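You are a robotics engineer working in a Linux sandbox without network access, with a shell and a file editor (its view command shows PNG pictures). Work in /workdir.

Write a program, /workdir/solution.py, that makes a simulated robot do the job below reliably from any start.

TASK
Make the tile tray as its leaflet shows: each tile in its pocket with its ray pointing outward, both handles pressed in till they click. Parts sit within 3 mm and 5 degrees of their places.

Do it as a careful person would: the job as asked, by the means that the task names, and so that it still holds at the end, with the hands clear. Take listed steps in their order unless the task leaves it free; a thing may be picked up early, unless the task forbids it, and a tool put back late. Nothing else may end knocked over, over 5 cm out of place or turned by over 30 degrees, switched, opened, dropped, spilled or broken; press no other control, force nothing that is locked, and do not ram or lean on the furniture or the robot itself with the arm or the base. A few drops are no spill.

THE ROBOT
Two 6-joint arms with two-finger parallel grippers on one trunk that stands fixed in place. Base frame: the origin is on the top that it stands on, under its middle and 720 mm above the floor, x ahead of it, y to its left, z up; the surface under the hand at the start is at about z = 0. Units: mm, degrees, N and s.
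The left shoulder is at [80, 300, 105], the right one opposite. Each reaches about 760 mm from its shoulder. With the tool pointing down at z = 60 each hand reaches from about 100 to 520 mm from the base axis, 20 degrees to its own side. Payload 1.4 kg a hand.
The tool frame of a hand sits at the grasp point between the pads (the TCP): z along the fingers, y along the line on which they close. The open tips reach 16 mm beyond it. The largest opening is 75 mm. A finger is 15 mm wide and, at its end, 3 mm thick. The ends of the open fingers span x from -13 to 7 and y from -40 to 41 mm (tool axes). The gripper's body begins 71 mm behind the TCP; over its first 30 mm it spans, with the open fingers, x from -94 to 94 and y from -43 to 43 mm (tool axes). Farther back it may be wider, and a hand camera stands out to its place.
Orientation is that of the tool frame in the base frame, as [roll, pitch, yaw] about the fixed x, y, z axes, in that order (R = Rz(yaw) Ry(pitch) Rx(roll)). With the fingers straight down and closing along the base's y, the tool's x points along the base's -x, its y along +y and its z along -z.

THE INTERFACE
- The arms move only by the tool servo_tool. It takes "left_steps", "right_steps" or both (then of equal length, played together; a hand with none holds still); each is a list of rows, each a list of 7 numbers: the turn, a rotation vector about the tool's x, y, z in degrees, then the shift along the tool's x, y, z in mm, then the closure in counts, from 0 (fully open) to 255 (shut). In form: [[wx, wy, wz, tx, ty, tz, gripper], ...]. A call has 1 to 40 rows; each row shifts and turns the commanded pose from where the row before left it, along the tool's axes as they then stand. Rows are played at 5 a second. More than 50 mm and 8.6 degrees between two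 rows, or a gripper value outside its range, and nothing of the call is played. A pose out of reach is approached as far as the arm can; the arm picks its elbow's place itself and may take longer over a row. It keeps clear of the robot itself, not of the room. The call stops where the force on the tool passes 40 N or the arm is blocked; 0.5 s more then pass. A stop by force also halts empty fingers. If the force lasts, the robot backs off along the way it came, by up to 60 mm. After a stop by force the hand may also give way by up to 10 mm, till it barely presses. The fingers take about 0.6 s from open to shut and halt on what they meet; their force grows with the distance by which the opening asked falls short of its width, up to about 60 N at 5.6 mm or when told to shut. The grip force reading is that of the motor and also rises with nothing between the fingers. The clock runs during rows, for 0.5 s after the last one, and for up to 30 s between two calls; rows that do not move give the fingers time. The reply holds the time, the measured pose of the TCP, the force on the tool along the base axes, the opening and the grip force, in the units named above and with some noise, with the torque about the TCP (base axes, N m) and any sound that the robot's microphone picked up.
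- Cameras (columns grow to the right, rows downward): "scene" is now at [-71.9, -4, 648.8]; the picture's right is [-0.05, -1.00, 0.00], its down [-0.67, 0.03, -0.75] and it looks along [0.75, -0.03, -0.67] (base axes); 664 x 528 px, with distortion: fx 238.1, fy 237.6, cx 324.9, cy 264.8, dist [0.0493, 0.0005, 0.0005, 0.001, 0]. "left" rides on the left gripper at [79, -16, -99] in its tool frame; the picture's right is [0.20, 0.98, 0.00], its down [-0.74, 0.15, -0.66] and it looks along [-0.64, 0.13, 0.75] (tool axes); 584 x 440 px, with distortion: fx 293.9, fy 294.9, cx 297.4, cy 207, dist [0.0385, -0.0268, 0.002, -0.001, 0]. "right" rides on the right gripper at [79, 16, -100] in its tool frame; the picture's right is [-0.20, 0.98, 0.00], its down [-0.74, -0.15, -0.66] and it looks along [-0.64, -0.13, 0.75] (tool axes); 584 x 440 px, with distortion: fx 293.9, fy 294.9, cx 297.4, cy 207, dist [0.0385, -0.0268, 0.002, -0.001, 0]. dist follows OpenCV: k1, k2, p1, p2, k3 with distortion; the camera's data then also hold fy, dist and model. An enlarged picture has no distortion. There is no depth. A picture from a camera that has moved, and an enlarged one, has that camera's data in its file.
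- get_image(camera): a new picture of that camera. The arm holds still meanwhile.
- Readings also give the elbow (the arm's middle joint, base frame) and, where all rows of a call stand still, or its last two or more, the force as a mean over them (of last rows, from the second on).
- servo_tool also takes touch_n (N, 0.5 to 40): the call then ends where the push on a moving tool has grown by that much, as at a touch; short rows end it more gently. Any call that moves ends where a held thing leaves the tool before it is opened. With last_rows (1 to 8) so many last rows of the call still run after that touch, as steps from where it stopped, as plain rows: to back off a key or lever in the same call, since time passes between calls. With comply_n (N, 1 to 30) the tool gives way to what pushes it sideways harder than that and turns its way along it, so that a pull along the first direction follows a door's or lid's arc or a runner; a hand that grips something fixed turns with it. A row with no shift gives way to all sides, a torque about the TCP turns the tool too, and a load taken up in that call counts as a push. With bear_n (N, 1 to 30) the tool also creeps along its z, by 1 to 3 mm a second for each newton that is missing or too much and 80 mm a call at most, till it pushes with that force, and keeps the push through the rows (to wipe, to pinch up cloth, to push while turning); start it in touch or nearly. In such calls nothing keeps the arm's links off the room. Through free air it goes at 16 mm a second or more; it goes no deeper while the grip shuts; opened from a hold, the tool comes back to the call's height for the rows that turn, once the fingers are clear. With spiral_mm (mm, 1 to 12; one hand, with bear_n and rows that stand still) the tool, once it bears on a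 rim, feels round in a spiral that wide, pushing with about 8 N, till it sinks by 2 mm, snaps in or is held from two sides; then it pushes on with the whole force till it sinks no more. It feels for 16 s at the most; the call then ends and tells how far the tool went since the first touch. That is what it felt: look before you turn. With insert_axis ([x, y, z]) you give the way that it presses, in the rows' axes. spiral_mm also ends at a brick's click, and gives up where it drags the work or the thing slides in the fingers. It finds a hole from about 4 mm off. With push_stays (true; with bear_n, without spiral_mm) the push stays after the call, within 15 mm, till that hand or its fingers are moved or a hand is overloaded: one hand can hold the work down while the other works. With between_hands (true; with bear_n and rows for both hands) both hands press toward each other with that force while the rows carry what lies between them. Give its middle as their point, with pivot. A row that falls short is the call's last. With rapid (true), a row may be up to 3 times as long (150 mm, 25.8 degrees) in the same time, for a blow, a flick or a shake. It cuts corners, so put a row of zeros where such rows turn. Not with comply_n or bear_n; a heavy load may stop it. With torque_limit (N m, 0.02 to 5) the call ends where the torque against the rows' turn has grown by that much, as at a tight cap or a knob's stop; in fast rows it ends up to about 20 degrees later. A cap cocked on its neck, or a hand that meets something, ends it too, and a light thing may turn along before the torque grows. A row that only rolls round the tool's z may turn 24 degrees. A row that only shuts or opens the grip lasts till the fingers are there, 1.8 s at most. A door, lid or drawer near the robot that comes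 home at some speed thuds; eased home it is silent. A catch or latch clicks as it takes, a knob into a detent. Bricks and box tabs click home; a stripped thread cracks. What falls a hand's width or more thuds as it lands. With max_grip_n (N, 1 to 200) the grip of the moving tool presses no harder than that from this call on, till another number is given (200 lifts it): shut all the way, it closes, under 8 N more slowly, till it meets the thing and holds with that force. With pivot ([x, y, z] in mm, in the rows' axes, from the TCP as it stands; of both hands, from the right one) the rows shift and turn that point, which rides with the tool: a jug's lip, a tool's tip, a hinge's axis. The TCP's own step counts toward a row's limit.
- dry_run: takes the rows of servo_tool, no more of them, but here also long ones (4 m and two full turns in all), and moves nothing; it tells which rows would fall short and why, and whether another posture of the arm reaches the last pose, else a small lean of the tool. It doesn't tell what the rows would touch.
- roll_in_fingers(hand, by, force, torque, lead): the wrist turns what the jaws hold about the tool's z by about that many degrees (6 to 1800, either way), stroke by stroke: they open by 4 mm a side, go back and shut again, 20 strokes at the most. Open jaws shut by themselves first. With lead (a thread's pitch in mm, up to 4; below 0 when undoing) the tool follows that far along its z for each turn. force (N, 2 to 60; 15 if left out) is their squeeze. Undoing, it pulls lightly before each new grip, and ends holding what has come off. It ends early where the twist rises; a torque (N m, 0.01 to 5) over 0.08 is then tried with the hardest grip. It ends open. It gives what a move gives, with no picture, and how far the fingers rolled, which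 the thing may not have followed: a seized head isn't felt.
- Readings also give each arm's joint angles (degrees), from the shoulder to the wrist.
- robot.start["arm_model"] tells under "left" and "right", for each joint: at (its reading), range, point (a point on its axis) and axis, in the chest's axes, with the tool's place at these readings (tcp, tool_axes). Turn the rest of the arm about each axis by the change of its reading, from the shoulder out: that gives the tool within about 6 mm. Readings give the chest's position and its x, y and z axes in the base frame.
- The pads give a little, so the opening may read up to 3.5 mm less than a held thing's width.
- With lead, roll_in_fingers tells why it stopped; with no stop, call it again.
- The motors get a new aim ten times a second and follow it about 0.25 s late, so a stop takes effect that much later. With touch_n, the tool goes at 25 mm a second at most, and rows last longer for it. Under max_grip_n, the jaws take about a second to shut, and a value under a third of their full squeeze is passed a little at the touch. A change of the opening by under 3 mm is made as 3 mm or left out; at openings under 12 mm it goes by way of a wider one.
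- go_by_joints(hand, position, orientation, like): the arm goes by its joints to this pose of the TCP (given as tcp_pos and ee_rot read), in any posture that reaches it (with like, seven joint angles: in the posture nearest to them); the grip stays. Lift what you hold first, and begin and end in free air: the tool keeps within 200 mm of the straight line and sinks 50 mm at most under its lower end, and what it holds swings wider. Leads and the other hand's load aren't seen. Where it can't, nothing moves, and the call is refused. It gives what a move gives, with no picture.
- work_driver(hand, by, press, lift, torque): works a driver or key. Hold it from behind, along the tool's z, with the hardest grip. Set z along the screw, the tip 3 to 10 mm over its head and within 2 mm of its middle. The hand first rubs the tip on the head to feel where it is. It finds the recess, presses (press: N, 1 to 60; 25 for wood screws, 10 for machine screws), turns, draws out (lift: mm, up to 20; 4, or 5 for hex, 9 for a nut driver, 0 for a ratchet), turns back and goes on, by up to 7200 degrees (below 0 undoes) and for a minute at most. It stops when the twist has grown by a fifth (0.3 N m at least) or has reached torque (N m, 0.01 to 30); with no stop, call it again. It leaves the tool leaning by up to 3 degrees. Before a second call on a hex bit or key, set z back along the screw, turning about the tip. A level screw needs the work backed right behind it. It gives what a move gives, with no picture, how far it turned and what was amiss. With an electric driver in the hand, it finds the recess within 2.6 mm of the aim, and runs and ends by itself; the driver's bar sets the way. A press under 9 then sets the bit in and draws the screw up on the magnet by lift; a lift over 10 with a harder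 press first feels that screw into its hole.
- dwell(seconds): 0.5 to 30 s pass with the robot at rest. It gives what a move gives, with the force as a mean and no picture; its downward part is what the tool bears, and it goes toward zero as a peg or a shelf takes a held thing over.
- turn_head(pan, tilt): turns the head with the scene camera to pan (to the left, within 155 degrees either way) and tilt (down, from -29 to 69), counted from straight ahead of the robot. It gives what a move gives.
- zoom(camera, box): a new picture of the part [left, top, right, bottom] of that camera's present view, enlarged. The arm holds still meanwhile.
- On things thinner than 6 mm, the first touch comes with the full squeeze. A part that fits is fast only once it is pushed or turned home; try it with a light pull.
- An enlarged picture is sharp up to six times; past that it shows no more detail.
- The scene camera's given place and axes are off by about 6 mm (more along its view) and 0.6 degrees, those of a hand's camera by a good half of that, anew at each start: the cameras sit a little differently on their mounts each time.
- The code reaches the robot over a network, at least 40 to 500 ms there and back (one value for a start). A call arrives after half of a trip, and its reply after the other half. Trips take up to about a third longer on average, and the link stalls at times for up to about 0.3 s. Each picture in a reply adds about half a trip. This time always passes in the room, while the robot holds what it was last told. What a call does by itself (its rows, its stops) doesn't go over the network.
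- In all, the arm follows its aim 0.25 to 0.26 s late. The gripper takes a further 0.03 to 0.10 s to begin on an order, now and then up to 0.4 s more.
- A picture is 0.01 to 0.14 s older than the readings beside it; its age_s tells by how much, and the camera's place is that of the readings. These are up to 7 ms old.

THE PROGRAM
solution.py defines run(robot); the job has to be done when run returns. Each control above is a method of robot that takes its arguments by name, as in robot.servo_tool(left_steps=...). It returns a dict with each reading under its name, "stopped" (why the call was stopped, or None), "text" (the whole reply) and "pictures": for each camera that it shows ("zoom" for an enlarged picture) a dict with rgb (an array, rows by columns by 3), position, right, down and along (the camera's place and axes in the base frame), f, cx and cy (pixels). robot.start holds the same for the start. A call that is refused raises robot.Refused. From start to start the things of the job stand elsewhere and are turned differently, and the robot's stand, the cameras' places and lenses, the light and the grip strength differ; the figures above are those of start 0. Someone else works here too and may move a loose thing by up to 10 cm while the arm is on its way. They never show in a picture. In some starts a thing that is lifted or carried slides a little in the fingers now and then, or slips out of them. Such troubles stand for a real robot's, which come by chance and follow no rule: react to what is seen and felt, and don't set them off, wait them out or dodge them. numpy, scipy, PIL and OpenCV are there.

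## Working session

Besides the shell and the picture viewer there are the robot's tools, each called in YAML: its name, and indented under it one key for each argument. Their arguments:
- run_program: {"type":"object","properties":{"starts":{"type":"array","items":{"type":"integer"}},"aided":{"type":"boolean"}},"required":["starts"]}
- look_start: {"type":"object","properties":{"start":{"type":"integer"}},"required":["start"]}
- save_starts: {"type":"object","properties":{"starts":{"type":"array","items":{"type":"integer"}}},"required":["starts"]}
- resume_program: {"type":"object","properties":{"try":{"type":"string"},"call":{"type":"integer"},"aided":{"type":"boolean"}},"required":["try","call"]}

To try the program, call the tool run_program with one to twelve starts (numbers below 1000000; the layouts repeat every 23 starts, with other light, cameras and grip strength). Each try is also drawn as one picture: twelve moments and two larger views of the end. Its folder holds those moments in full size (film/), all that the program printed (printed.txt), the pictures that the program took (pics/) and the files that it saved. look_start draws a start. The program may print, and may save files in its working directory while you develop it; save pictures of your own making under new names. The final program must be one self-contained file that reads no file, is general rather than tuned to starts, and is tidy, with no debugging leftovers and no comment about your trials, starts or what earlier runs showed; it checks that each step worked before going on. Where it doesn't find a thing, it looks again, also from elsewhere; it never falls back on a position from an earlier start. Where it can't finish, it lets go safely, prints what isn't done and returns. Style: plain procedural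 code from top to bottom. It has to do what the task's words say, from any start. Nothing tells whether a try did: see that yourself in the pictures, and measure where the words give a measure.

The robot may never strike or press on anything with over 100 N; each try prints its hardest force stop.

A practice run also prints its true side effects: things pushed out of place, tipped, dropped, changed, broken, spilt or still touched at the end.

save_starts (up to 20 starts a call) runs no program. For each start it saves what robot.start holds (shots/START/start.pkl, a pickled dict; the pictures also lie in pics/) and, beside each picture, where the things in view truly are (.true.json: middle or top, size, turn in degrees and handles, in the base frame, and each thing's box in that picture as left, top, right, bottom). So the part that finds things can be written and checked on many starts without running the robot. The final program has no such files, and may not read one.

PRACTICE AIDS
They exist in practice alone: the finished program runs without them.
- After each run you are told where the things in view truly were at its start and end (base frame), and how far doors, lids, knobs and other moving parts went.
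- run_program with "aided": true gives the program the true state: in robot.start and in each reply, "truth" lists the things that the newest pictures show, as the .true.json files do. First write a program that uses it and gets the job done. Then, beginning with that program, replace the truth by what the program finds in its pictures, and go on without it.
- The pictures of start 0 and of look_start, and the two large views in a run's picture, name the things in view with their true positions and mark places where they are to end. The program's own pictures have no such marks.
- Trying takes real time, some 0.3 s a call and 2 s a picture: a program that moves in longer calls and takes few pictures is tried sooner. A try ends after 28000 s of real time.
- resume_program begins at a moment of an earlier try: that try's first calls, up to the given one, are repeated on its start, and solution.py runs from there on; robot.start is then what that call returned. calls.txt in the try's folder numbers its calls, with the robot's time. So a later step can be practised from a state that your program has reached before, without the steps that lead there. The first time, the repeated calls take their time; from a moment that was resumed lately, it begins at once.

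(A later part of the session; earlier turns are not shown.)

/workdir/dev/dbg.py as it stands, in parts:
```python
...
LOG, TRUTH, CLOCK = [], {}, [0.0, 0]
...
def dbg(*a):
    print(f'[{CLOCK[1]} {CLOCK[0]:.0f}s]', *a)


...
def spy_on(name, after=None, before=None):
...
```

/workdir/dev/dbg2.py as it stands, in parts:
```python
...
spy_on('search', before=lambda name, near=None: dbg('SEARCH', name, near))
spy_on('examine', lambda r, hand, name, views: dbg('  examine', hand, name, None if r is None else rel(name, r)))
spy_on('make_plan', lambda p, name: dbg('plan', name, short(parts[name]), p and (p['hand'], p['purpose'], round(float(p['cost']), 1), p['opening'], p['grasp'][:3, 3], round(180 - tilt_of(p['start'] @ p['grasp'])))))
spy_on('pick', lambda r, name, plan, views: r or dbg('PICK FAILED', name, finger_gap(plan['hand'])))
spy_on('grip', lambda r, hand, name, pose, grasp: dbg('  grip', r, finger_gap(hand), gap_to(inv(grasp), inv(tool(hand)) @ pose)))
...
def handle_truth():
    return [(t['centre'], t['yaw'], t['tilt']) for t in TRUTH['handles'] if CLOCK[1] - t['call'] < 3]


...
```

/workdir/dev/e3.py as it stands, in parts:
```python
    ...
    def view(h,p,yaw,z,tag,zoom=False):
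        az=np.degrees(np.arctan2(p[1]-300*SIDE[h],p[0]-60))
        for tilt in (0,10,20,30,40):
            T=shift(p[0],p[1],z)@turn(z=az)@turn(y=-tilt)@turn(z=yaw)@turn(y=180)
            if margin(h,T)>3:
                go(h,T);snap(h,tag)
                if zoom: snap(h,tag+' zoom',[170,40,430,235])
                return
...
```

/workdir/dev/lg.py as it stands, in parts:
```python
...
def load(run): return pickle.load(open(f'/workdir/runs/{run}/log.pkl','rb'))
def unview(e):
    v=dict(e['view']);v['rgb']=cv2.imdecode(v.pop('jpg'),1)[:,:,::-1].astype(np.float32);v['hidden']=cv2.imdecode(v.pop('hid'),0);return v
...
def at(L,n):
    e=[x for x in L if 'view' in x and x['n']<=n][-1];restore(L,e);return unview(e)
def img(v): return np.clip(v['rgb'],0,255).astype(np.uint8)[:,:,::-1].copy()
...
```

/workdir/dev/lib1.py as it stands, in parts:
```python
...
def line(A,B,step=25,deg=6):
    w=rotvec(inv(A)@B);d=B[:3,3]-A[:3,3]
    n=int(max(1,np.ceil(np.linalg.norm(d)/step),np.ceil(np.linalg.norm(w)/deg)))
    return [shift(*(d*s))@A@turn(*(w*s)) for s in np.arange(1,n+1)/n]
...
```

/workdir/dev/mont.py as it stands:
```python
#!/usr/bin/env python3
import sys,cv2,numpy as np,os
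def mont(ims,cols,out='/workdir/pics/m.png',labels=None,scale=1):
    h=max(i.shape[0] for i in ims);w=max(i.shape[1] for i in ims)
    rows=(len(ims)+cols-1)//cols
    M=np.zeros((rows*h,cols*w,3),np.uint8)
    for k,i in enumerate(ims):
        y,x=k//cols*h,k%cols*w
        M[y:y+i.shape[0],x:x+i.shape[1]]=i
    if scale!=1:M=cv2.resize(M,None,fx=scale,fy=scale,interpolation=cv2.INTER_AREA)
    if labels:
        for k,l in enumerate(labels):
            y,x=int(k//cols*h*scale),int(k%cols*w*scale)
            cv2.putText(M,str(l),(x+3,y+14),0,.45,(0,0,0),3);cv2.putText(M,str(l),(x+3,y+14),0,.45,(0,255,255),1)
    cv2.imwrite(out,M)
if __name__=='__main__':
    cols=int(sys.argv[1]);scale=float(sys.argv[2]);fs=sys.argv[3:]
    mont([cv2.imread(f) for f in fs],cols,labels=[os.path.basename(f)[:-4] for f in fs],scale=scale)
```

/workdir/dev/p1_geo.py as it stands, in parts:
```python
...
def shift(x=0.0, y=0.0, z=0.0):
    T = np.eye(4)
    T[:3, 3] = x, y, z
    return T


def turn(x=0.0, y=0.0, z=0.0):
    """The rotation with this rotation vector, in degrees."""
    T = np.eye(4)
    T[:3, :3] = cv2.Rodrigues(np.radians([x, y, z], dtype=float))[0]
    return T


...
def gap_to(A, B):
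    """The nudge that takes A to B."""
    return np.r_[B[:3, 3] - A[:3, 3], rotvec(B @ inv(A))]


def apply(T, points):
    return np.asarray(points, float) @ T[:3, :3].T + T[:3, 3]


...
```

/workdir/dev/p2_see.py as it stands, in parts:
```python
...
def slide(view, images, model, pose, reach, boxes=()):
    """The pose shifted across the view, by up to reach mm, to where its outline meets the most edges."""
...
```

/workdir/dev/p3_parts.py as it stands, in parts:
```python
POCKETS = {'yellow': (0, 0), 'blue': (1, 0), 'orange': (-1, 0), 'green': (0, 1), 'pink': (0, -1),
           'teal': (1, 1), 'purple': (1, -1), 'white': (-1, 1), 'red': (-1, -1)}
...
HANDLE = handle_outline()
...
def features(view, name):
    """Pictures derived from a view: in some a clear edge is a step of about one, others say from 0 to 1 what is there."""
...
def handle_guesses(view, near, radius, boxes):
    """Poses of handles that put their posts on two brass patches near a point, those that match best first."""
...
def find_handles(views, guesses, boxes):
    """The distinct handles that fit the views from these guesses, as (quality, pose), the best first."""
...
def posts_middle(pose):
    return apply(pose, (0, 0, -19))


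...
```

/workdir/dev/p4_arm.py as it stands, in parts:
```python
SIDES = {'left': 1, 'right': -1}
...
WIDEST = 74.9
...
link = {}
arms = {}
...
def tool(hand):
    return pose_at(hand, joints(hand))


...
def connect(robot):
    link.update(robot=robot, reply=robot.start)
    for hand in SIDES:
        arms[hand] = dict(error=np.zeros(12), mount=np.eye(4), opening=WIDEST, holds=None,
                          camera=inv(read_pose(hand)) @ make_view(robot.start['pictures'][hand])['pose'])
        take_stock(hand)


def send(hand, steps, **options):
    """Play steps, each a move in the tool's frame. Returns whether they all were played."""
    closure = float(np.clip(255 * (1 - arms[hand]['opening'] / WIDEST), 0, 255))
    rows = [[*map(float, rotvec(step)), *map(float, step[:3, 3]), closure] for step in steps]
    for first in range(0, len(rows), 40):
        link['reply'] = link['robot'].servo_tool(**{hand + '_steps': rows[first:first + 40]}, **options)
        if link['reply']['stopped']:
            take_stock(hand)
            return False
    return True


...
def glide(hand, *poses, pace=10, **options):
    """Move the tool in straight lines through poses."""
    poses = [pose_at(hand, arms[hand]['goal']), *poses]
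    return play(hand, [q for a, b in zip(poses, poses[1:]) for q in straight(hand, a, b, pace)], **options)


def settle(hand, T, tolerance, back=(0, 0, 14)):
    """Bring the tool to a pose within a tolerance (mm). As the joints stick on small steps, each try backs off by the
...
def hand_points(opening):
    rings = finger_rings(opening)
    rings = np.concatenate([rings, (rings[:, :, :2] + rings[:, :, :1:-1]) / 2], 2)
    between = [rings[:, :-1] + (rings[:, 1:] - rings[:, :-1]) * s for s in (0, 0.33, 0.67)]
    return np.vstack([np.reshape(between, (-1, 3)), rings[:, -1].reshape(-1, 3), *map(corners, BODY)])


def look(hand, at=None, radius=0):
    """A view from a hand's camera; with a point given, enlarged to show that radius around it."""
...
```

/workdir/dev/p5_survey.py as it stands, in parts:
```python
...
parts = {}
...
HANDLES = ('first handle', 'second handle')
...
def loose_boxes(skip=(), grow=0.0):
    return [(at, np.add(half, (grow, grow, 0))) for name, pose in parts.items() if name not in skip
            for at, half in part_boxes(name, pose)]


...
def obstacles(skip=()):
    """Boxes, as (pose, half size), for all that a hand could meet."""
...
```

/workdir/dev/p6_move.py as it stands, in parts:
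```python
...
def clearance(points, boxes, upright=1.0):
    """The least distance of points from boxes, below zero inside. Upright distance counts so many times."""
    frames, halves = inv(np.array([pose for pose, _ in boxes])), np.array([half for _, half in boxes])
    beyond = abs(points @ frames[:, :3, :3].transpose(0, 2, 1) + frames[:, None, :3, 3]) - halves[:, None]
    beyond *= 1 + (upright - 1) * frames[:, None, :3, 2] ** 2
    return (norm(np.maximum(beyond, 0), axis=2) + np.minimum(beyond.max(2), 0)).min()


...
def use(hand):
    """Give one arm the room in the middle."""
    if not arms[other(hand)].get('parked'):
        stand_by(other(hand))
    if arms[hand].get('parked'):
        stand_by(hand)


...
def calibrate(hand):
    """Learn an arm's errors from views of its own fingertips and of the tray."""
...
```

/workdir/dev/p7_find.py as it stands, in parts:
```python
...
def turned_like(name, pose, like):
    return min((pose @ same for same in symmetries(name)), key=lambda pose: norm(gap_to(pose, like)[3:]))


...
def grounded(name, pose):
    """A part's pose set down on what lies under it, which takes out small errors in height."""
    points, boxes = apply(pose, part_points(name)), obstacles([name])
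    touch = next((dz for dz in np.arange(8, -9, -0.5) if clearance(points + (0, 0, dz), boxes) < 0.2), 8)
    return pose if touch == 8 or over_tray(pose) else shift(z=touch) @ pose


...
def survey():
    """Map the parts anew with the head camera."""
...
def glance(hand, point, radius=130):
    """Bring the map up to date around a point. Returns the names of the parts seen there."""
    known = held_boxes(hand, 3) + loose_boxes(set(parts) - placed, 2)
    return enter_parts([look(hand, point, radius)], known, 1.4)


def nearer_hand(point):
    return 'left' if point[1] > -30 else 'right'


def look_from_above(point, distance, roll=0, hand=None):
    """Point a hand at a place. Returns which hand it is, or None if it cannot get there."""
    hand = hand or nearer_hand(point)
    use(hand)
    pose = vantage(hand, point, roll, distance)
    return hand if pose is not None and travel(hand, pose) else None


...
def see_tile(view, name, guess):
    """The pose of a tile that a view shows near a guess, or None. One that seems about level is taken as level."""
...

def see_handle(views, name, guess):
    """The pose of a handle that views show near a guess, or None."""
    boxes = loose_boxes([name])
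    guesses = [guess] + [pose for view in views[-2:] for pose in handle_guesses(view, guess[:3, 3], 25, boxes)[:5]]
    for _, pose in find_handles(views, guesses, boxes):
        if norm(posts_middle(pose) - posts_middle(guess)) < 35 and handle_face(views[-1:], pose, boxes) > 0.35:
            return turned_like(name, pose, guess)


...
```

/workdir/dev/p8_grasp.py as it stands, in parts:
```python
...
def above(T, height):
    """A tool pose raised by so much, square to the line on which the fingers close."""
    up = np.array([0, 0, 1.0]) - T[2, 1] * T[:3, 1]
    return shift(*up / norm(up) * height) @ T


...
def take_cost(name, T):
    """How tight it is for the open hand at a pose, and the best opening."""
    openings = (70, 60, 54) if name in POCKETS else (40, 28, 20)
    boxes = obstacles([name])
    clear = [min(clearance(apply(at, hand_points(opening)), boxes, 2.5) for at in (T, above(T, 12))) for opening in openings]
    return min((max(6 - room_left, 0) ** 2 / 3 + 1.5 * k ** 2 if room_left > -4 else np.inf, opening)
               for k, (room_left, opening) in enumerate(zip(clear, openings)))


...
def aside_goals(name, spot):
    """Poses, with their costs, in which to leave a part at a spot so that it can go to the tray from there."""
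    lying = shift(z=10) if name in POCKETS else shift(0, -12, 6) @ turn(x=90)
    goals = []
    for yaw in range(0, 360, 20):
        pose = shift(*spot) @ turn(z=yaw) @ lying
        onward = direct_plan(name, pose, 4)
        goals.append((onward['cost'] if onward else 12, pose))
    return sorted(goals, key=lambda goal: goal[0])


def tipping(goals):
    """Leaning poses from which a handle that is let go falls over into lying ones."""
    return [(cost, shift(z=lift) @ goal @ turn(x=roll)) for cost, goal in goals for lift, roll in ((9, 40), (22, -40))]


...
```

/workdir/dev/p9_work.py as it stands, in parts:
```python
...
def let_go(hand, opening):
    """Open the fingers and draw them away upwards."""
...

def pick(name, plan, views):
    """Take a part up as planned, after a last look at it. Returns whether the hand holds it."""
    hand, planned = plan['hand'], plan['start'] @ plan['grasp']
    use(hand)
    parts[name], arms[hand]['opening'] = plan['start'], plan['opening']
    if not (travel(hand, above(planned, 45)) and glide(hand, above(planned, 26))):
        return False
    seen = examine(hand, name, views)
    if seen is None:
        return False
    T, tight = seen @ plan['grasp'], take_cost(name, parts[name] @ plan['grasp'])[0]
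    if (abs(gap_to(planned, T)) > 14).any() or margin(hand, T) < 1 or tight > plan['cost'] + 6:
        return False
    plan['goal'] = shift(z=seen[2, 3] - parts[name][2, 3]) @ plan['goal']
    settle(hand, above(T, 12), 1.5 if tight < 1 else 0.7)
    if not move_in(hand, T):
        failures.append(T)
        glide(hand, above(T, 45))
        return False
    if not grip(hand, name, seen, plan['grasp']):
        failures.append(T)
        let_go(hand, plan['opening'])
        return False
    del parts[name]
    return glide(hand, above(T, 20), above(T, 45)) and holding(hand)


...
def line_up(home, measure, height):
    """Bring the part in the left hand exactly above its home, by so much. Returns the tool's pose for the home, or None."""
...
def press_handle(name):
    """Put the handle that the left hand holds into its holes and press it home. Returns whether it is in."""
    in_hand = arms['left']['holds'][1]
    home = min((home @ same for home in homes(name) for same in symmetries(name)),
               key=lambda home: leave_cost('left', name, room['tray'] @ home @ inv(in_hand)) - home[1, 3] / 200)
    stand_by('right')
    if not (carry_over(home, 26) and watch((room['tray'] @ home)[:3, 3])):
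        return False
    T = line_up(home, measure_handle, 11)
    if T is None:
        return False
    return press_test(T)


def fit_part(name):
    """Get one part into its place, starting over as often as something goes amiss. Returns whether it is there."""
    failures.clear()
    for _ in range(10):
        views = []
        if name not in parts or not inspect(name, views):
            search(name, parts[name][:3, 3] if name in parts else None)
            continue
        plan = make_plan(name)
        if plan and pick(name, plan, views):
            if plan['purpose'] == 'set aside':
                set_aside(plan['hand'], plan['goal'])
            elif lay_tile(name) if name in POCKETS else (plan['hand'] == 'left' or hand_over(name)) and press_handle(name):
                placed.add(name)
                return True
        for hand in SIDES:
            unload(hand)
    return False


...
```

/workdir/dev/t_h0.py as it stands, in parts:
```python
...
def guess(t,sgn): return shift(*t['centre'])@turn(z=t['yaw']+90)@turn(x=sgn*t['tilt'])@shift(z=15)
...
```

```bash
cd /workdir; head -32 runs/015_start1/printed.txt | cut -c1-330; head -12 runs/015_start3/printed.txt | cut -c1-200; cd dev; python3 - <<'E'
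exec(open('lg.py').read())
L=load('015_start1')
for x in L:
    if 'reply' in x and 86<=x['n']<=95: print(x['n'],x['reply']['text'][:420].replace('\n',' | '))
vs=[x for x in L if 'view' in x and 78<=x['n']<=105]
print([x['n'] for x in vs])
mont([img(unview(x)) for x in vs[-7:]]+[img(at(L,110))],3,scale=.75)
E
```

```text
[8 17s] survey 11 missing []
[25 56s] cal left [  0.2   0.1   1.6  -4.7  -0.8  -1.2 -11.8   1.8   8.6   0.1  -0.4   0.2] [-1.7  2.1  0.8]
[39 80s] cal right [-0.4  0.2  0.1  1.2 -0.8  3.4  1.8  7.3 -0.9 -0.2  0.4 -0.2] [ 4.   2.2 -2.5]
[43 88s]   examine left first handle [-0.  -0.6 -1.1  0.   1.7]
[45 93s]   examine left first handle [-0.8 -0.2 -1.7  0.5  1.3]
[45 93s] plan first handle [471.4 232.6  46.3] yaw 91 tilt 1 ('left', 'fit', 1.0, 40, array([-6.5,  0. , 10.5]), 1)
[48 98s]   examine left first handle [-0.6  0.1 -1.8  0.   0.2]
[51 104s]   grip True 11.2 [-0.4  0.4 -0.1  0.2  0.1 -0.2]
[52 106s] STOPPED stopped in row 6 (left hand): the held thing left the tool; the commanded pose is now the measured one
[52 106s] PICK FAILED first handle 0.0
[52 106s] UNLOAD left first handle 0.0
[56 113s]   examine left first handle [ 0.7 -1.  -2.1 -0.8  0.7]
[58 118s]   examine left first handle [-0.5 -0.4 -0.9  0.2  1.2]
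[58 118s] plan first handle [471.7 231.4  47.1] yaw 90 tilt 1 ('left', 'fit', 1.1, 40, array([-6.5,  0. , 10.5]), 1)
[61 122s]   examine left first handle [-0.4 -0.4 -1.5  0.2  1.8]
[64 127s]   grip True 10.8 [-0.6 -0.4 -1.4  0.3 -0.  -0.1]
[70 137s]   measure [-3.6  0.2 -2.1  0.2  0.3 -0.3] slid [ 1.4  0.2  0.5 -0.2  0.2 -0.2] at [ 3.  97.3 39.3 -0.1  0.1  0.7] true [([313.0, 244.0, 64.0], -90.0, 1), ([485.0, 46.0, 16.0], -26.0, 90)] [310.0, 147.0, 17.0]
[76 144s]   measure [-4.1  0.5 -2.   0.4  0.3 -0.3] slid [ 0.1 -0.5 -0.3  0.1  0.1 -0.4] at [ 0.5 97.4 22.9 -0.3  0.2  0.5] true [([311.0, 245.0, 47.0], -90.0, 1), ([485.0, 46.0, 16.0], -26.0, 90)] [310.0, 147.0, 17.0]
[82 152s]   measure [-4.   0.4 -2.   0.3  0.3 -0.3] slid [ 0.2 -0.2 -0.2 -0.  -0.   0.1] at [-0.8 97.9 22.2  0.1  0.1  0. ] true [([309.0, 245.0, 46.0], -91.0, 0), ([485.0, 46.0, 16.0], -26.0, 90)] [310.0, 147.0, 17.0]
[86 155s]   measure [-4.1  0.2 -2.1  0.3  0.3 -0.3] slid [-0.1 -0.3  0.3  0.2  0.1  0.1] at [-0.  98.1 23.  -0.2  0.4 -0.3] true [([310.0, 246.0, 47.0], -91.0, 1), ([485.0, 46.0, 16.0], -26.0, 90)] [310.0, 147.0, 17.0]
[86 155s]   line_up True
[87 157s] press 5 [ 0.7 -0.3  4.8 -0.2 -0.  -0.2] [-0.1, 0.3, 0.8] 10.8
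[88 159s] press 1 [ 0.  -0.5  1.1 -0.2 -0.2 -0.3] [0.4, 0.8, 1.7] 10.8
[89 160s] press -3 [ 0.1 -0.4  0.9 -0.1 -0.2 -0.3] [0.5, 0.7, 4.6] 10.8
[90 161s] press -7 [ 0.1 -0.6  0.7 -0.2 -0.2 -0.3] [2.7, 0.6, 8.3] 10.8
[91 162s] TEXT heard: snap
[91 162s] press -11 [ 0.  -0.5 -0.4 -0.1 -0.2 -0.3] [3.1, -1.8, 10.9] 10.8
[92 163s] press -15 [-0.  -0.5 -0.6 -0.1 -0.2 -0.2] [4.0, -0.3, 14.8] 10.8
[93 165s] press -19 [ 0.  -0.5 -0.7 -0.1 -0.3 -0.2] [3.3, -0.4, 17.3] 10.8
[94 166s] press -23 [-0.1 -0.6 -0.7 -0.1 -0.4 -0.2] [2.6, -0.3, 19.1] 10.8
[95 168s]   let go; lag [-0.8  0.4  0.2  0.  -0.3 -0.1]
[99 172s] [([310.0, 246.0, 36.0], -91.0, 0), ([485.0, 46.0, 16.0], -26.0, 90)]
[8 18s] survey 11 missing []
[25 58s] cal left [-0.5 -0.5  0.3 -4.7 -0.9  0.7 -9.8  2.5  2.8  0.1  0.1  0. ] [1.2 0.7 6.5]
[39 83s] cal right [-1.6  0.2  0.5  1.8  1.4  4.3  5.5  2.4  0.9 -0.4  0.2 -0.2] [2.  1.2 0.5]
[43 92s]   examine left first handle [-1.6 -2.   2.9 -0.4 -0.9]
[45 98s]   examine left first handle [-1.6 -1.3  2.9  0.1 -4.6]
[45 98s] plan first handle [359.7  24.7   8.1] yaw -179 tilt 85 None
[48 103s]   examine left first handle [-2.3 -2.2  2.8 -0.5  1.3]
[50 109s]   examine left first handle [-2.1 -1.1  4.   0.3 -2.1]
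[50 109s] plan first handle [359.3  24.9   6.6] yaw -179 tilt 88 None
[53 114s]   examine left first handle [-2.3 -2.   3.1 -0.4  0.9]
[55 119s]   examine left first handle [-2.1 -1.2  4.2  0.3 -0.5]
[55 119s] plan first handle [359.3  24.8   6.4] yaw -179 tilt 90 None
86 2.58 times; it has an f, cx and cy of its own
87 time: 157.4 | left_tcp_pos: [305.2, 249.2, 65.9] | left_ee_rot: [178.5, -2.9, -179.9] | left_wrist_force: [-0.1, 0.3, 0.8] | left_torque: [-0.03, 0.03, 0.06] | left_finger_gap: 10.8 | left_grasp_force: 58.5 | left_joint angles: [10.5, 9.1, 0.0, 108.9, 65.1, 91.0, 10.6] | left_elbow: [121.1, 288.9, 366.0] | right_tcp_pos: [306.9, 79.1, 75.5] | right_ee_rot: [179.6, 13.7, -92.5] | right_wrist_force: [-1.1, -1.3, 0.0] | right_torque: [0.01, -0
88 time: 158.7 | left_tcp_pos: [304.7, 249.0, 62.1] | left_ee_rot: [178.5, -2.7, 180.0] | left_wrist_force: [0.4, 0.8, 1.7] | left_torque: [-0.01, -0.01, -0.02] | left_finger_gap: 10.8 | left_grasp_force: 58.6 | left_joint angles: [10.6, 9.2, 0.0, 109.7, 64.1, 91.0, 10.6] | left_elbow: [121.1, 288.9, 366.0] | right_tcp_pos: [306.9, 79.1, 75.5] | right_ee_rot: [179.6, 13.7, -92.5] | right_wrist_force: [-1.0, -1.5, -0.9] | right_torque: [-0.02, 
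89 time: 159.8 | left_tcp_pos: [304.8, 249.1, 61.9] | left_ee_rot: [178.4, -2.7, 180.0] | left_wrist_force: [0.5, 0.7, 4.6] | left_torque: [0.02, -0.04, 0.02] | left_finger_gap: 10.8 | left_grasp_force: 59.4 | left_joint angles: [10.6, 9.2, 0.0, 109.7, 64.0, 91.0, 10.6] | left_elbow: [121.1, 288.9, 366.0] | right_tcp_pos: [306.8, 79.1, 75.3] | right_ee_rot: [179.6, 13.7, -92.5] | right_wrist_force: [-2.0, -1.7, -0.5] | right_torque: [-0.01, 0.
90 time: 160.9 | left_tcp_pos: [304.8, 248.9, 61.7] | left_ee_rot: [178.5, -2.7, -180.0] | left_wrist_force: [2.7, 0.6, 8.3] | left_torque: [-0.03, -0.05, 0.0] | left_finger_gap: 10.8 | left_grasp_force: 58.9 | left_joint angles: [10.6, 9.2, 0.0, 109.8, 64.0, 91.0, 10.6] | left_elbow: [121.1, 288.9, 366.0] | right_tcp_pos: [306.8, 79.1, 75.3] | right_ee_rot: [179.6, 13.7, -92.5] | right_wrist_force: [-0.5, -1.7, -0.3] | right_torque: [-0.02, 0
91 time: 162.0 | left_tcp_pos: [304.7, 249.0, 60.6] | left_ee_rot: [178.4, -2.7, 180.0] | left_wrist_force: [3.1, -1.8, 10.9] | left_torque: [0.4, 0.21, 0.0] | left_finger_gap: 10.8 | left_grasp_force: 59.2 | left_joint angles: [10.6, 9.2, 0.0, 110.0, 63.7, 91.1, 10.6] | left_elbow: [121.1, 288.9, 366.0] | right_tcp_pos: [306.8, 79.1, 75.3] | right_ee_rot: [179.6, 13.7, -92.5] | right_wrist_force: [-2.0, -1.2, 0.2] | right_torque: [0.02, 0.0, 
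92 time: 163.3 | left_tcp_pos: [304.7, 249.0, 60.4] | left_ee_rot: [178.4, -2.7, -179.9] | left_wrist_force: [4.0, -0.3, 14.8] | left_torque: [0.28, 0.15, 0.02] | left_finger_gap: 10.8 | left_grasp_force: 59.3 | left_joint angles: [10.6, 9.2, 0.0, 110.0, 63.7, 91.1, 10.7] | left_elbow: [121.1, 288.9, 366.0] | right_tcp_pos: [306.7, 79.2, 75.3] | right_ee_rot: [179.6, 13.7, -92.5] | right_wrist_force: [-0.4, -1.7, -0.3] | right_torque: [0.0, -0
93 time: 164.7 | left_tcp_pos: [304.7, 249.0, 60.3] | left_ee_rot: [178.4, -2.6, -179.9] | left_wrist_force: [3.3, -0.4, 17.3] | left_torque: [0.35, 0.37, 0.02] | left_finger_gap: 10.8 | left_grasp_force: 58.6 | left_joint angles: [10.6, 9.2, 0.0, 110.1, 63.6, 91.1, 10.7] | left_elbow: [121.1, 288.9, 366.0] | right_tcp_pos: [306.7, 79.2, 75.3] | right_ee_rot: [179.6, 13.7, -92.5] | right_wrist_force: [-1.4, -2.5, 0.0] | right_torque: [0.0, 0.0
94 time: 165.8 | left_tcp_pos: [304.6, 248.9, 60.2] | left_ee_rot: [178.4, -2.5, -179.9] | left_wrist_force: [2.6, -0.3, 19.1] | left_torque: [0.25, 0.26, -0.02] | left_finger_gap: 10.8 | left_grasp_force: 58.8 | left_joint angles: [10.7, 9.0, 0.0, 110.3, 63.4, 91.1, 10.7] | left_elbow: [120.1, 289.0, 366.0] | right_tcp_pos: [306.7, 79.3, 75.3] | right_ee_rot: [179.6, 13.7, -92.5] | right_wrist_force: [-1.0, -1.6, 0.4] | right_torque: [0.03, -
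95 time: 167.9 | left_tcp_pos: [303.9, 249.9, 61.2] | left_ee_rot: [178.3, -2.6, -179.8] | left_wrist_force: [-1.4, -0.7, -3.5] | left_torque: [0.12, 0.07, -0.02] | left_finger_gap: 10.8 | left_grasp_force: 59.1 | left_joint angles: [10.6, 8.9, 0.0, 110.2, 63.7, 91.2, 10.7] | left_elbow: [120.1, 289.0, 366.0] | right_tcp_pos: [306.7, 79.3, 75.3] | right_ee_rot: [179.6, 13.7, -92.5] | right_wrist_force: [-1.5, -1.0, -0.7] | right_torque: [-0.02
[80, 81, 82, 84, 85, 86, 99, 102, 103, 105]
```

View /workdir/pics/m.png

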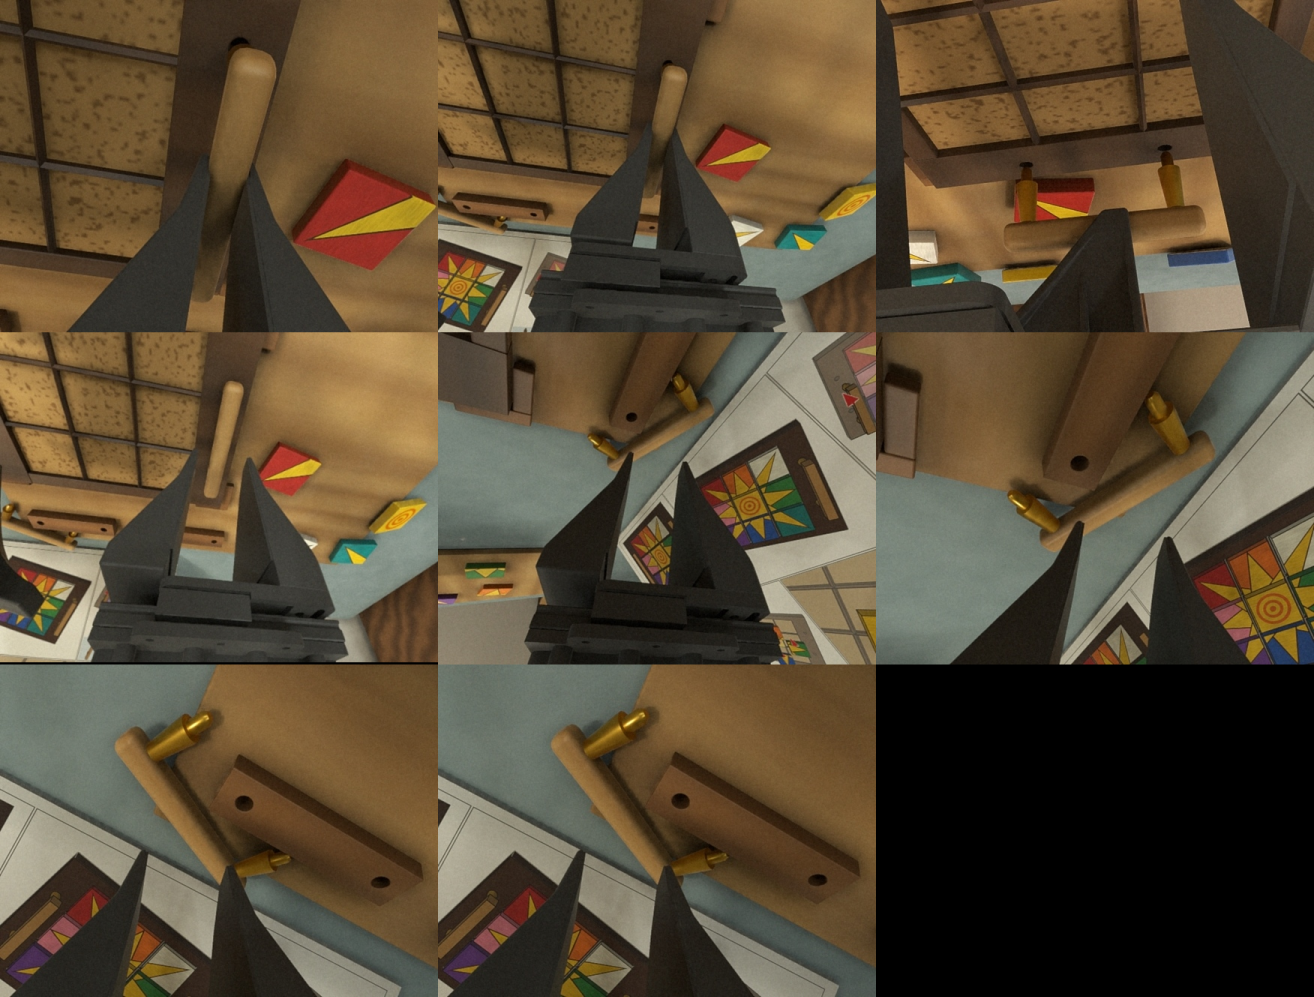

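```bash
cd /workdir
python3 - <<'E'
p='/workdir/dev/p8_grasp.py'
s=open(p).read()
s=s.replace("shift(0, -12, 6) @ turn(x=90)","shift(0, 12, 6) @ turn(x=-90)")
s=s.replace("((9, 40), (22, -40))","((9, -40), (22, 40))")
s=s.replace('''    boxes = obstacles([name])
    clear = [min(clearance(apply(at, hand_points(opening)), boxes, 2.5) for at in (T, above(T, 12))) for opening in openings]
''','''    boxes = obstacles([name])
    wide = apply(above(T, 30), hand_points(WIDEST))
    clear = [clearance(np.vstack([apply(T, hand_points(opening)), wide]), boxes, 2.5) for opening in openings]
''')
open(p,'w').write(s)

p='/workdir/dev/p7_find.py'
s=open(p).read()
a=s.index("def see_handle(")
s=s[:a]+'''def see_handle(view, name, guess):
    """The pose of a handle that a view shows near a guess, or None."""
    boxes = loose_boxes([name])
    images = [features(view, 'colour'), features(view, 'brass')]
    guesses = [guess, slide(view, images, HANDLE, guess, 12, boxes), *handle_guesses(view, guess[:3, 3], 25, boxes)[:6]]
    for _, pose in find_handles([view], guesses, boxes):
        if norm(posts_middle(pose) - posts_middle(guess)) < 35:
            return turned_like(name, pose, guess)


def examine(hand, name):
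    """Put a part on the map from a close view. Returns its pose as seen, or None."""
    if name in POCKETS:
        seen = see_tile(look(hand, parts[name][:3, 3], 55), name, parts[name])
    else:
        seen = see_handle(look(hand, apply(parts[name], (0, 0, -12)), 70), name, parts[name])
    if seen is not None:
        parts[name] = grounded(name, seen)
    return seen


def inspect(name, roll):
    """Look closely at a part and its neighbours. Returns whether it is still there."""
    hand = look_from_above(parts[name][:3, 3], 60, roll)
    if hand:
        glance(hand, parts[name][:3, 3])
    return bool(hand) and examine(hand, name) is not None
'''
s=s.replace('''def look_from_above(point, distance, roll=0, hand=None):
    """Point a hand at a place. Returns which hand it is, or None if it cannot get there."""
    hand = hand or nearer_hand(point)
    use(hand)
''','''def look_from_above(point, distance, roll=0):
    """Point the nearer hand, wide open, at a place. Returns which hand it is, or None if it cannot get there."""
    hand = 'left' if point[1] > -30 else 'right'
    use(hand)
    arms[hand]['opening'] = WIDEST
''')
s=s.replace('''def nearer_hand(point):
    return 'left' if point[1] > -30 else 'right'


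''','')
open(p,'w').write(s)

p='/workdir/dev/p9_work.py'
s=open(p).read()
s=s.replace("def pick(name, plan, views):","def pick(name, plan):")
s=s.replace("plan['start'], plan['opening']\n","plan['start'], WIDEST\n")
s=s.replace("above(planned, 26)","above(planned, 30)")
s=s.replace("examine(hand, name, views)","examine(hand, name)")
s=s.replace("    settle(hand, above(T, 12), 1.5","    arms[hand]['opening'] = plan['opening']\n    settle(hand, above(T, 12), 1.5")
s=s.replace('''    for _ in range(10):
        views = []
        if name not in parts or not inspect(name, views):''','''    for roll in (0, 0, 40, -40, 20, -20, 70, -70, 0, 40):
        if name not in parts or not inspect(name, roll):''')
s=s.replace("pick(name, plan, views)","pick(name, plan)")
a=s.index("    T = line_up(home, measure_handle, 11)");b=s.index("def fit_part")
s=s[:a]+'''    for _ in range(4):
        T = line_up(home, measure_handle, 11)
        if T is None:
            return False
        link['heard'] = ''
        if glide('left', shift(z=1) @ T, pace=4, learn=0) and tool('left')[2, 3] < T[2, 3] + 5 and press(T):
            let_go('left', 34)
            return True
        if not glide('left', shift(z=18) @ T, pace=5, learn=0):
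            return False
    return False


def press(T):
    """Push the left hand ever harder down on a pose, then ease off. Returns whether it clicked."""
    for depth in range(4, 60, 4):
        if clicked() or link['reply']['left_wrist_force'][2] > 33 or not glide('left', shift(z=-depth) @ T, pace=4, learn=0):
            break
    glide('left', tool('left'), pace=6, learn=0)
    return clicked()


def clicked():
    return 'snap' in link['heard'] or 'click' in link['heard']


'''+s[b:]
open(p,'w').write(s)

p='/workdir/dev/p4_arm.py'
s=open(p).read()
s=s.replace("link.update(robot=robot, reply=robot.start)","link.update(robot=robot, reply=robot.start, heard='')")
s=s.replace("""        if link['reply']['stopped']:
""","""        link['heard'] += ''.join(line for line in link['reply']['text'].splitlines() if line.startswith('heard'))
        if link['reply']['stopped']:
""")
open(p,'w').write(s)

p='/workdir/dev/dbg2.py'
s=open(p).read()
s=s.replace("lambda r, hand, name, views:","lambda r, hand, name:").replace("lambda r, name, plan, views:","lambda r, name, plan:")
s+='''spy_on('press', lambda r, T: dbg('PRESS', r, gap_to(T, tool('left')), [e['reply'].get('left_wrist_force') for e in LOG if 'reply' in e][-2], handle_truth()))
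'''
open(p,'w').write(s)
E
cat > dev/x3.py <<'E'


def run(robot):
    connect(robot)
    survey()
    for hand in SIDES:
        calibrate(hand)
    for name in HANDLES:
        if not fit_part(name):
            print('not done:', name)
E
cat >> dev/dbg.py <<'E'
    print(' ' * 3000)
E
dev/build.sh x3.py dbg.py dbg2.py
```

```text
1652 /workdir/solution.py
```

run_program:
  starts: [0,1,3,4]
  aided: true

```text
start 0: the program ran to its end; ended at 298 s after 177 calls; force stops 0; side effects: none; picture: runs/016_start0/film.png
truly, at the start (base frame, mm): teal tile middle [320.0, 428.0, 15.0], turned -151.0 degrees; blue tile middle [395.0, 450.0, 15.0], turned 15.0 degrees; purple tile middle [323.0, -307.0, 15.0], turned -133.0 degrees; green tile middle [295.0, -401.0, 15.0], turned 147.0 degrees; yellow tile middle [502.0, 333.0, 15.0], turned -9.0 degrees; pink tile middle [258.0, -225.0, 15.0], turned 65.0 degrees; white tile middle [499.0, 455.0, 15.0], turned -101.0 degrees; orange tile middle [464.0, -260.0, 15.0], turned 5.0 degrees; red tile middle [403.0, 365.0, 15.0], turned -117.0 degrees; tray handle middle [450.0, 109.0, 23.0], turned 178.0 degrees; tray handle middle [395.0, -163.0, 21.0], turned 96.0 degrees; tile work board middle [355.0, 245.0, 11.0], turned -90.0 degrees; tile parts board middle [375.0, -340.0, 5.0], turned -90.0 degrees; tray frame middle [310.0, 147.0, 17.0], turned -90.0 degrees; tile tray leaflet middle [644.0, -14.0, 133.0], turned -91.0 degrees
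truly, at the end (base frame, mm): teal tile middle [320.0, 428.0, 15.0], turned -151.0 degrees; blue tile middle [395.0, 450.0, 15.0], turned 15.0 degrees; purple tile middle [323.0, -307.0, 15.0], turned -133.0 degrees; green tile middle [295.0, -401.0, 15.0], turned 147.0 degrees; yellow tile middle [502.0, 333.0, 15.0], turned -9.0 degrees; pink tile middle [258.0, -225.0, 15.0], turned 65.0 degrees; white tile middle [499.0, 455.0, 15.0], turned -101.0 degrees; orange tile middle [464.0, -260.0, 15.0], turned 5.0 degrees; red tile middle [403.0, 365.0, 15.0], turned -117.0 degrees; tray handle middle [310.0, 245.0, 36.0], turned -90.0 degrees; tray handle middle [310.0, 49.0, 36.0], turned -90.0 degrees; tray frame middle [310.0, 147.0, 17.0], turned -90.0 degrees; tile work board middle [355.0, 245.0, 11.0], turned -90.0 degrees; tile parts board middle [375.0, -340.0, 5.0], turned -90.0 degrees; tile tray leaflet middle [644.0, -14.0, 133.0], turned -91.0 degrees

start 1: the program ran to its end; ended at 272 s after 154 calls; force stops 0; side effects: none; picture: runs/016_start1/film.png
truly, at the start (base frame, mm): teal tile middle [463.0, 465.0, 15.0], turned 99.0 degrees; purple tile middle [281.0, -464.0, 15.0], turned -105.0 degrees; green tile middle [366.0, -292.0, 15.0], turned 86.0 degrees; yellow tile middle [386.0, 480.0, 12.0], turned -178.0 degrees; pink tile middle [240.0, -182.0, 5.0], turned 172.0 degrees; white tile middle [466.0, 376.0, 15.0], turned -106.0 degrees; orange tile middle [371.0, -420.0, 15.0], turned 164.0 degrees; red tile middle [344.0, 319.0, 15.0], turned -14.0 degrees; tray handle middle [470.0, 230.0, 33.0], turned 0.0 degrees; tray handle middle [485.0, 46.0, 16.0], turned -27.0 degrees; tile work board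 middle [355.0, 245.0, 11.0], turned -90.0 degrees; tile parts board middle [391.0, -385.0, 5.0], turned -89.0 degrees; tray frame middle [310.0, 147.0, 17.0], turned -90.0 degrees; tile tray leaflet middle [640.0, 10.0, 133.0], turned -90.0 degrees
truly, at the end (base frame, mm): teal tile middle [463.0, 465.0, 15.0], turned 99.0 degrees; blue tile middle [243.0, 473.0, 14.0], turned -162.0 degrees; green tile middle [366.0, -292.0, 15.0], turned 86.0 degrees; yellow tile middle [386.0, 480.0, 12.0], turned -179.0 degrees; pink tile middle [240.0, -182.0, 5.0], turned 172.0 degrees; white tile middle [466.0, 376.0, 15.0], turned -106.0 degrees; orange tile middle [371.0, -420.0, 15.0], turned 164.0 degrees; red tile middle [344.0, 319.0, 15.0], turned -14.0 degrees; tray handle middle [310.0, 245.0, 36.0], turned -90.0 degrees; tray handle middle [310.0, 49.0, 36.0], turned 90.0 degrees; tray frame middle [310.0, 147.0, 17.0], turned -90.0 degrees; tile work board middle [355.0, 245.0, 11.0], turned -90.0 degrees; tile parts board middle [391.0, -385.0, 5.0], turned -89.0 degrees; tile tray leaflet middle [640.0, 10.0, 133.0], turned -90.0 degrees

start 3: the program ran to its end; ended at 928 s after 487 calls; force stops 0; side effects: none; picture: runs/016_start3/film.png
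truly, at the start (base frame, mm): teal tile middle [211.0, 509.0, 15.0], turned 170.0 degrees; blue tile middle [357.0, 497.0, 15.0], turned -17.0 degrees; purple tile middle [279.0, -393.0, 15.0], turned 166.0 degrees; green tile middle [334.0, -303.0, 15.0], turned 21.0 degrees; yellow tile middle [451.0, 446.0, 15.0], turned 149.0 degrees; pink tile middle [431.0, -336.0, 15.0], turned -67.0 degrees; white tile middle [331.0, 408.0, 15.0], turned 163.0 degrees; orange tile middle [400.0, -212.0, 15.0], turned 13.0 degrees; red tile middle [226.0, 377.0, 15.0], turned 12.0 degrees; tray handle middle [353.0, 44.0, 6.0], turned 91.0 degrees; tray handle middle [422.0, 185.0, 16.0], turned -82.0 degrees; tile parts board middle [321.0, -327.0, 5.0], turned -94.0 degrees; tile work board middle [305.0, 295.0, 11.0], turned -90.0 degrees; tray frame middle [260.0, 197.0, 17.0], turned -90.0 degrees; tile tray leaflet middle [597.0, 62.0, 133.0], turned -90.0 degrees
truly, at the end (base frame, mm): blue tile middle [357.0, 497.0, 15.0], turned -17.0 degrees; green tile middle [334.0, -303.0, 15.0], turned 21.0 degrees; yellow tile middle [451.0, 446.0, 15.0], turned 149.0 degrees; pink tile middle [431.0, -336.0, 15.0], turned -67.0 degrees; white tile middle [331.0, 408.0, 15.0], turned 163.0 degrees; orange tile middle [400.0, -212.0, 15.0], turned 13.0 degrees; red tile middle [226.0, 377.0, 15.0], turned 12.0 degrees; tray handle middle [260.0, 295.0, 36.0], turned -90.0 degrees; tray handle middle [221.0, -13.0, 6.0], turned -90.0 degrees; tile work board middle [305.0, 295.0, 11.0], turned -90.0 degrees; tray frame middle [260.0, 197.0, 17.0], turned -90.0 degrees; tile parts board middle [321.0, -327.0, 5.0], turned -94.0 degrees; tile tray leaflet middle [597.0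, 62.0, 133.0], turned -90.0 degrees

start 4: the program ran to its end; ended at 678 s after 340 calls; force stops 0; side effects: none; picture: runs/016_start4/film.png
truly, at the start (base frame, mm): teal tile middle [224.0, 582.0, 12.0], turned 5.0 degrees; blue tile middle [384.0, 579.0, 13.0], turned -154.0 degrees; purple tile middle [463.0, -233.0, 15.0], turned -171.0 degrees; green tile middle [284.0, -245.0, 15.0], turned 143.0 degrees; yellow tile middle [516.0, 513.0, 13.0], turned -104.0 degrees; pink tile middle [390.0, -160.0, 15.0], turned 60.0 degrees; white tile middle [365.0, 445.0, 15.0], turned 3.0 degrees; orange tile middle [461.0, -153.0, 15.0], turned 82.0 degrees; red tile middle [276.0, 430.0, 15.0], turned -18.0 degrees; tray handle middle [452.0, 191.0, 23.0], turned -125.0 degrees; tray handle middle [399.0, 26.0, 6.0], turned -148.0 degrees; tile parts board middle [343.0, -253.0, 5.0], turned -100.0 degrees; tile work board middle [355.0, 345.0, 11.0], turned -90.0 degrees; tray frame middle [310.0, 247.0, 17.0], turned -90.0 degrees; order tray middle [430.0, 980.0, 195.0], turned -90.0 degrees
truly, at the end (base frame, mm): teal tile middle [224.0, 582.0, 12.0], turned 5.0 degrees; blue tile middle [384.0, 579.0, 13.0], turned -154.0 degrees; purple tile middle [463.0, -233.0, 15.0], turned -171.0 degrees; green tile middle [284.0, -245.0, 15.0], turned 143.0 degrees; yellow tile middle [516.0, 513.0, 13.0], turned -104.0 degrees; pink tile middle [390.0, -160.0, 15.0], turned 60.0 degrees; white tile middle [365.0, 445.0, 15.0], turned 3.0 degrees; orange tile middle [461.0, -153.0, 15.0], turned 82.0 degrees; red tile middle [276.0, 430.0, 15.0], turned -18.0 degrees; tray handle middle [310.0, 149.0, 36.0], turned -90.0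 degrees; tray handle middle [310.0, 345.0, 36.0], turned -90.0 degrees; tray frame middle [310.0, 247.0, 17.0], turned -90.0 degrees; tile work board middle [355.0, 345.0, 11.0], turned -90.0 degrees; tile parts board middle [343.0, -253.0, 5.0], turned -100.0 degrees; tile tray leaflet middle [647.0, 97.0, 133.0], turned -90.0 degrees
```

```bash
cd /workdir; for s in 0 1; do echo "== $s"; grep -v "^ *$" runs/016_start$s/printed.txt | cut -c1-210 | grep -v measure; done
```

```text
== 0
[8 18s] survey 11 missing []
[25 57s] cal left [-0.3 -0.1  3.1  0.5  0.4  0.7 13.4 -3.1 11.3 -0.1 -0.  -0.3] [1.5 2.2 1.2]
[39 81s] cal right [ -0.9  -0.5  -0.1  -2.8   3.3   0.5 -18.7  -6.6  -0.6   0.2  -0.   -0. ] [ 0.2 -2.3  0.9]
[43 88s]   examine left first handle [ 1.5 -2.7 -0.6 -1.2 -1. ]
[43 88s] plan first handle [435.4 102.   16.8] yaw 87 tilt 110 ('left', 'set aside', 11.0, 40, array([-36. , -14. , -15.7]), 30)
[46 93s]   examine left first handle [-0.5 -2.2  1.4 -0.7  1.7]
[50 100s]   grip True 9.4 [ 0.4  0.2  1.  -0.  -0.  -0. ]
[55 110s]   let go; lag [-1.4  0.4  2.6  0.   0.  -0.3]
[62 122s]   examine right first handle [-1.9 -0.7  0.2  0.   1.4]
[62 122s] plan first handle [219.4 -45.7   6.3] yaw 179 tilt 91 ('right', 'hand over', 0.0, 40, array([ 16.5, -12.5,   0. ]), 1)
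[65 127s]   examine right first handle [-1.6 -1.3 -0.8  0.  -1.2]
[68 132s]   grip True 11.9 [ 0.1 -0.3 -0.7 -0.1 -0.3 -0.4]
[77 147s]   grip True 11.2 [-0.  -0.7 -0.1  0.2  0.2  0. ]
[79 150s]   hand_over True
[101 184s]   line_up True
[105 190s] TEXT heard: snap
[106 192s] PRESS True [-0.3  0.5  0.3  0.2 -0.1 -0.4] [1.6, -0.8, 11.5] [([310.0, 245.0, 36.0], -90.0, 0), ([395.0, -163.0, 21.0], 96.0, 180)]
[106 192s]   let go; lag [-0.3 -0.2  1.6  0.1 -0.  -0.1]
[113 201s]   examine right second handle [-3.8 -1.5  1.3 -0.2 -1.7]
[113 201s] plan second handle [ 389.7 -169.4    7.3] yaw 6 tilt 178 ('right', 'set aside', 9.0, 28, array([  1.5,  -0. , -12.5]), 2)
[116 206s]   examine right second handle [-1.  -0.9 -3.4  0.  -4.1]
[122 215s]   grip True 11.2 [ 0.5  1.8  2.  -0.2  0.1 -0.1]
[127 224s]   let go; lag [ 0.3 -0.1  1.1  0.1  0.1  0.1]
[133 232s]   examine right second handle [-1.4 -1.9 -0.3  0.5  3.1]
[133 232s] plan second handle [217.7 -56.9   6.4] yaw -177 tilt 93 ('right', 'hand over', 0.7, 40, array([ 16.5, -12.5,   0. ]), 3)
[136 237s]   examine right second handle [-1.  -1.7 -0.7  0.5 -1.1]
[139 242s]   grip True 11.9 [-0.1 -0.6  0.4  0.4  0.  -0.4]
[149 259s]   grip True 11.5 [ 1.3  0.4 -0.8  0.1  0.3  0.1]
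[151 262s]   hand_over True
[168 285s]   line_up True
[173 293s] TEXT heard: snap
[174 294s] PRESS True [-0.3  0.9  0.2 -0.4 -0.5 -0.3] [0.2, -0.7, 11.8] [([310.0, 245.0, 36.0], -90.0, 0), ([310.0, 49.0, 36.0], -90.0, 0)]
[174 294s]   let go; lag [-0.  -0.1  1.6 -0.  -0.1 -0.1]
[177 298s] end; cpu 14
== 1
[8 17s] survey 11 missing []
[25 57s] cal left [  0.2   0.    1.5  -4.5  -0.9  -1.3 -11.4   2.    7.5   0.   -0.4   0.1] [-1.6  1.9  0.4]
[39 81s] cal right [-0.4 -0.1  0.8  0.8 -0.8  3.3  2.2  8.8  0.4 -0.2  0.4 -0.2] [ 4.5  2.  -2.5]
[43 88s]   examine left first handle [ 0.2 -1.5 -1.6 -0.1  1. ]
[43 88s] plan first handle [472.  231.4  46.4] yaw -90 tilt 1 ('left', 'fit', 0.3, 40, array([-6.5,  0. , 10.5]), 1)
[46 95s]   examine left first handle [ 0.2  0.2 -3.5  0.   2. ]
[51 104s]   grip True 11.2 [ 0.3 -0.8  0.4 -0.1 -0.  -0.3]
[68 127s]   line_up True
[72 133s] TEXT heard: snap
[73 134s] PRESS True [-0.3 -0.2 -0.2  0.1 -0.2 -0. ] [3.1, 1.1, 11.8] [([310.0, 245.0, 36.0], -90.0, 0), ([485.0, 46.0, 16.0], -26.0, 90)]
[73 134s]   let go; lag [-0.2  0.3  0.5  0.  -0.   0. ]
[80 146s]   examine left second handle [-1.2 -4.2  1.5 -4.2 -0.4]
[80 146s] plan second handle [498.8  37.2  16.1] yaw -120 tilt 90 ('right', 'set aside', 12.3, 28, array([ 36. , -13.5, -21.3]), 10)
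[84 157s]   examine right second handle [-2.1  0.   1.  -3.9 -0.5]
[89 166s]   grip True 9.3 [-1.4 -0.5 -0.5  0.1 -0.  -0. ]
[94 180s]   let go; lag [-0.1  0.7  1.1  0.2 -0.2 -0.5]
[100 188s]   examine right second handle [-2.8 -1.  -2.7  0.7  0.8]
[100 188s] plan second handle [213.8 -48.3   7.1] yaw -141 tilt 91 ('right', 'hand over', 0.0, 40, array([ 16.5, -12.5,   0. ]), 2)
[103 192s]   examine right second handle [-2.4 -2.4 -2.1  0.7 -1.9]
[106 198s]   grip True 12.1 [ 0.8  1.  -0.4 -0.3  0.1 -0.1]
[117 217s]   grip True 12.1 [ 0.7  1.2 -0.7 -0.2  0.3  0.1]
[119 220s]   hand_over True
[141 254s]   line_up True
[150 266s] TEXT heard: snap
[151 268s] PRESS True [ 0.1  0.7 -8.2 -0.8 -0.8 -0. ] [-0.9, 0.6, 14.5] [([310.0, 245.0, 36.0], -90.0, 0), ([310.0, 49.0, 36.0], 90.0, 0)]
[151 268s]   let go; lag [ 0.3  0.1  0.7  0.  -0.   0. ]
[154 272s] end; cpu 12
```

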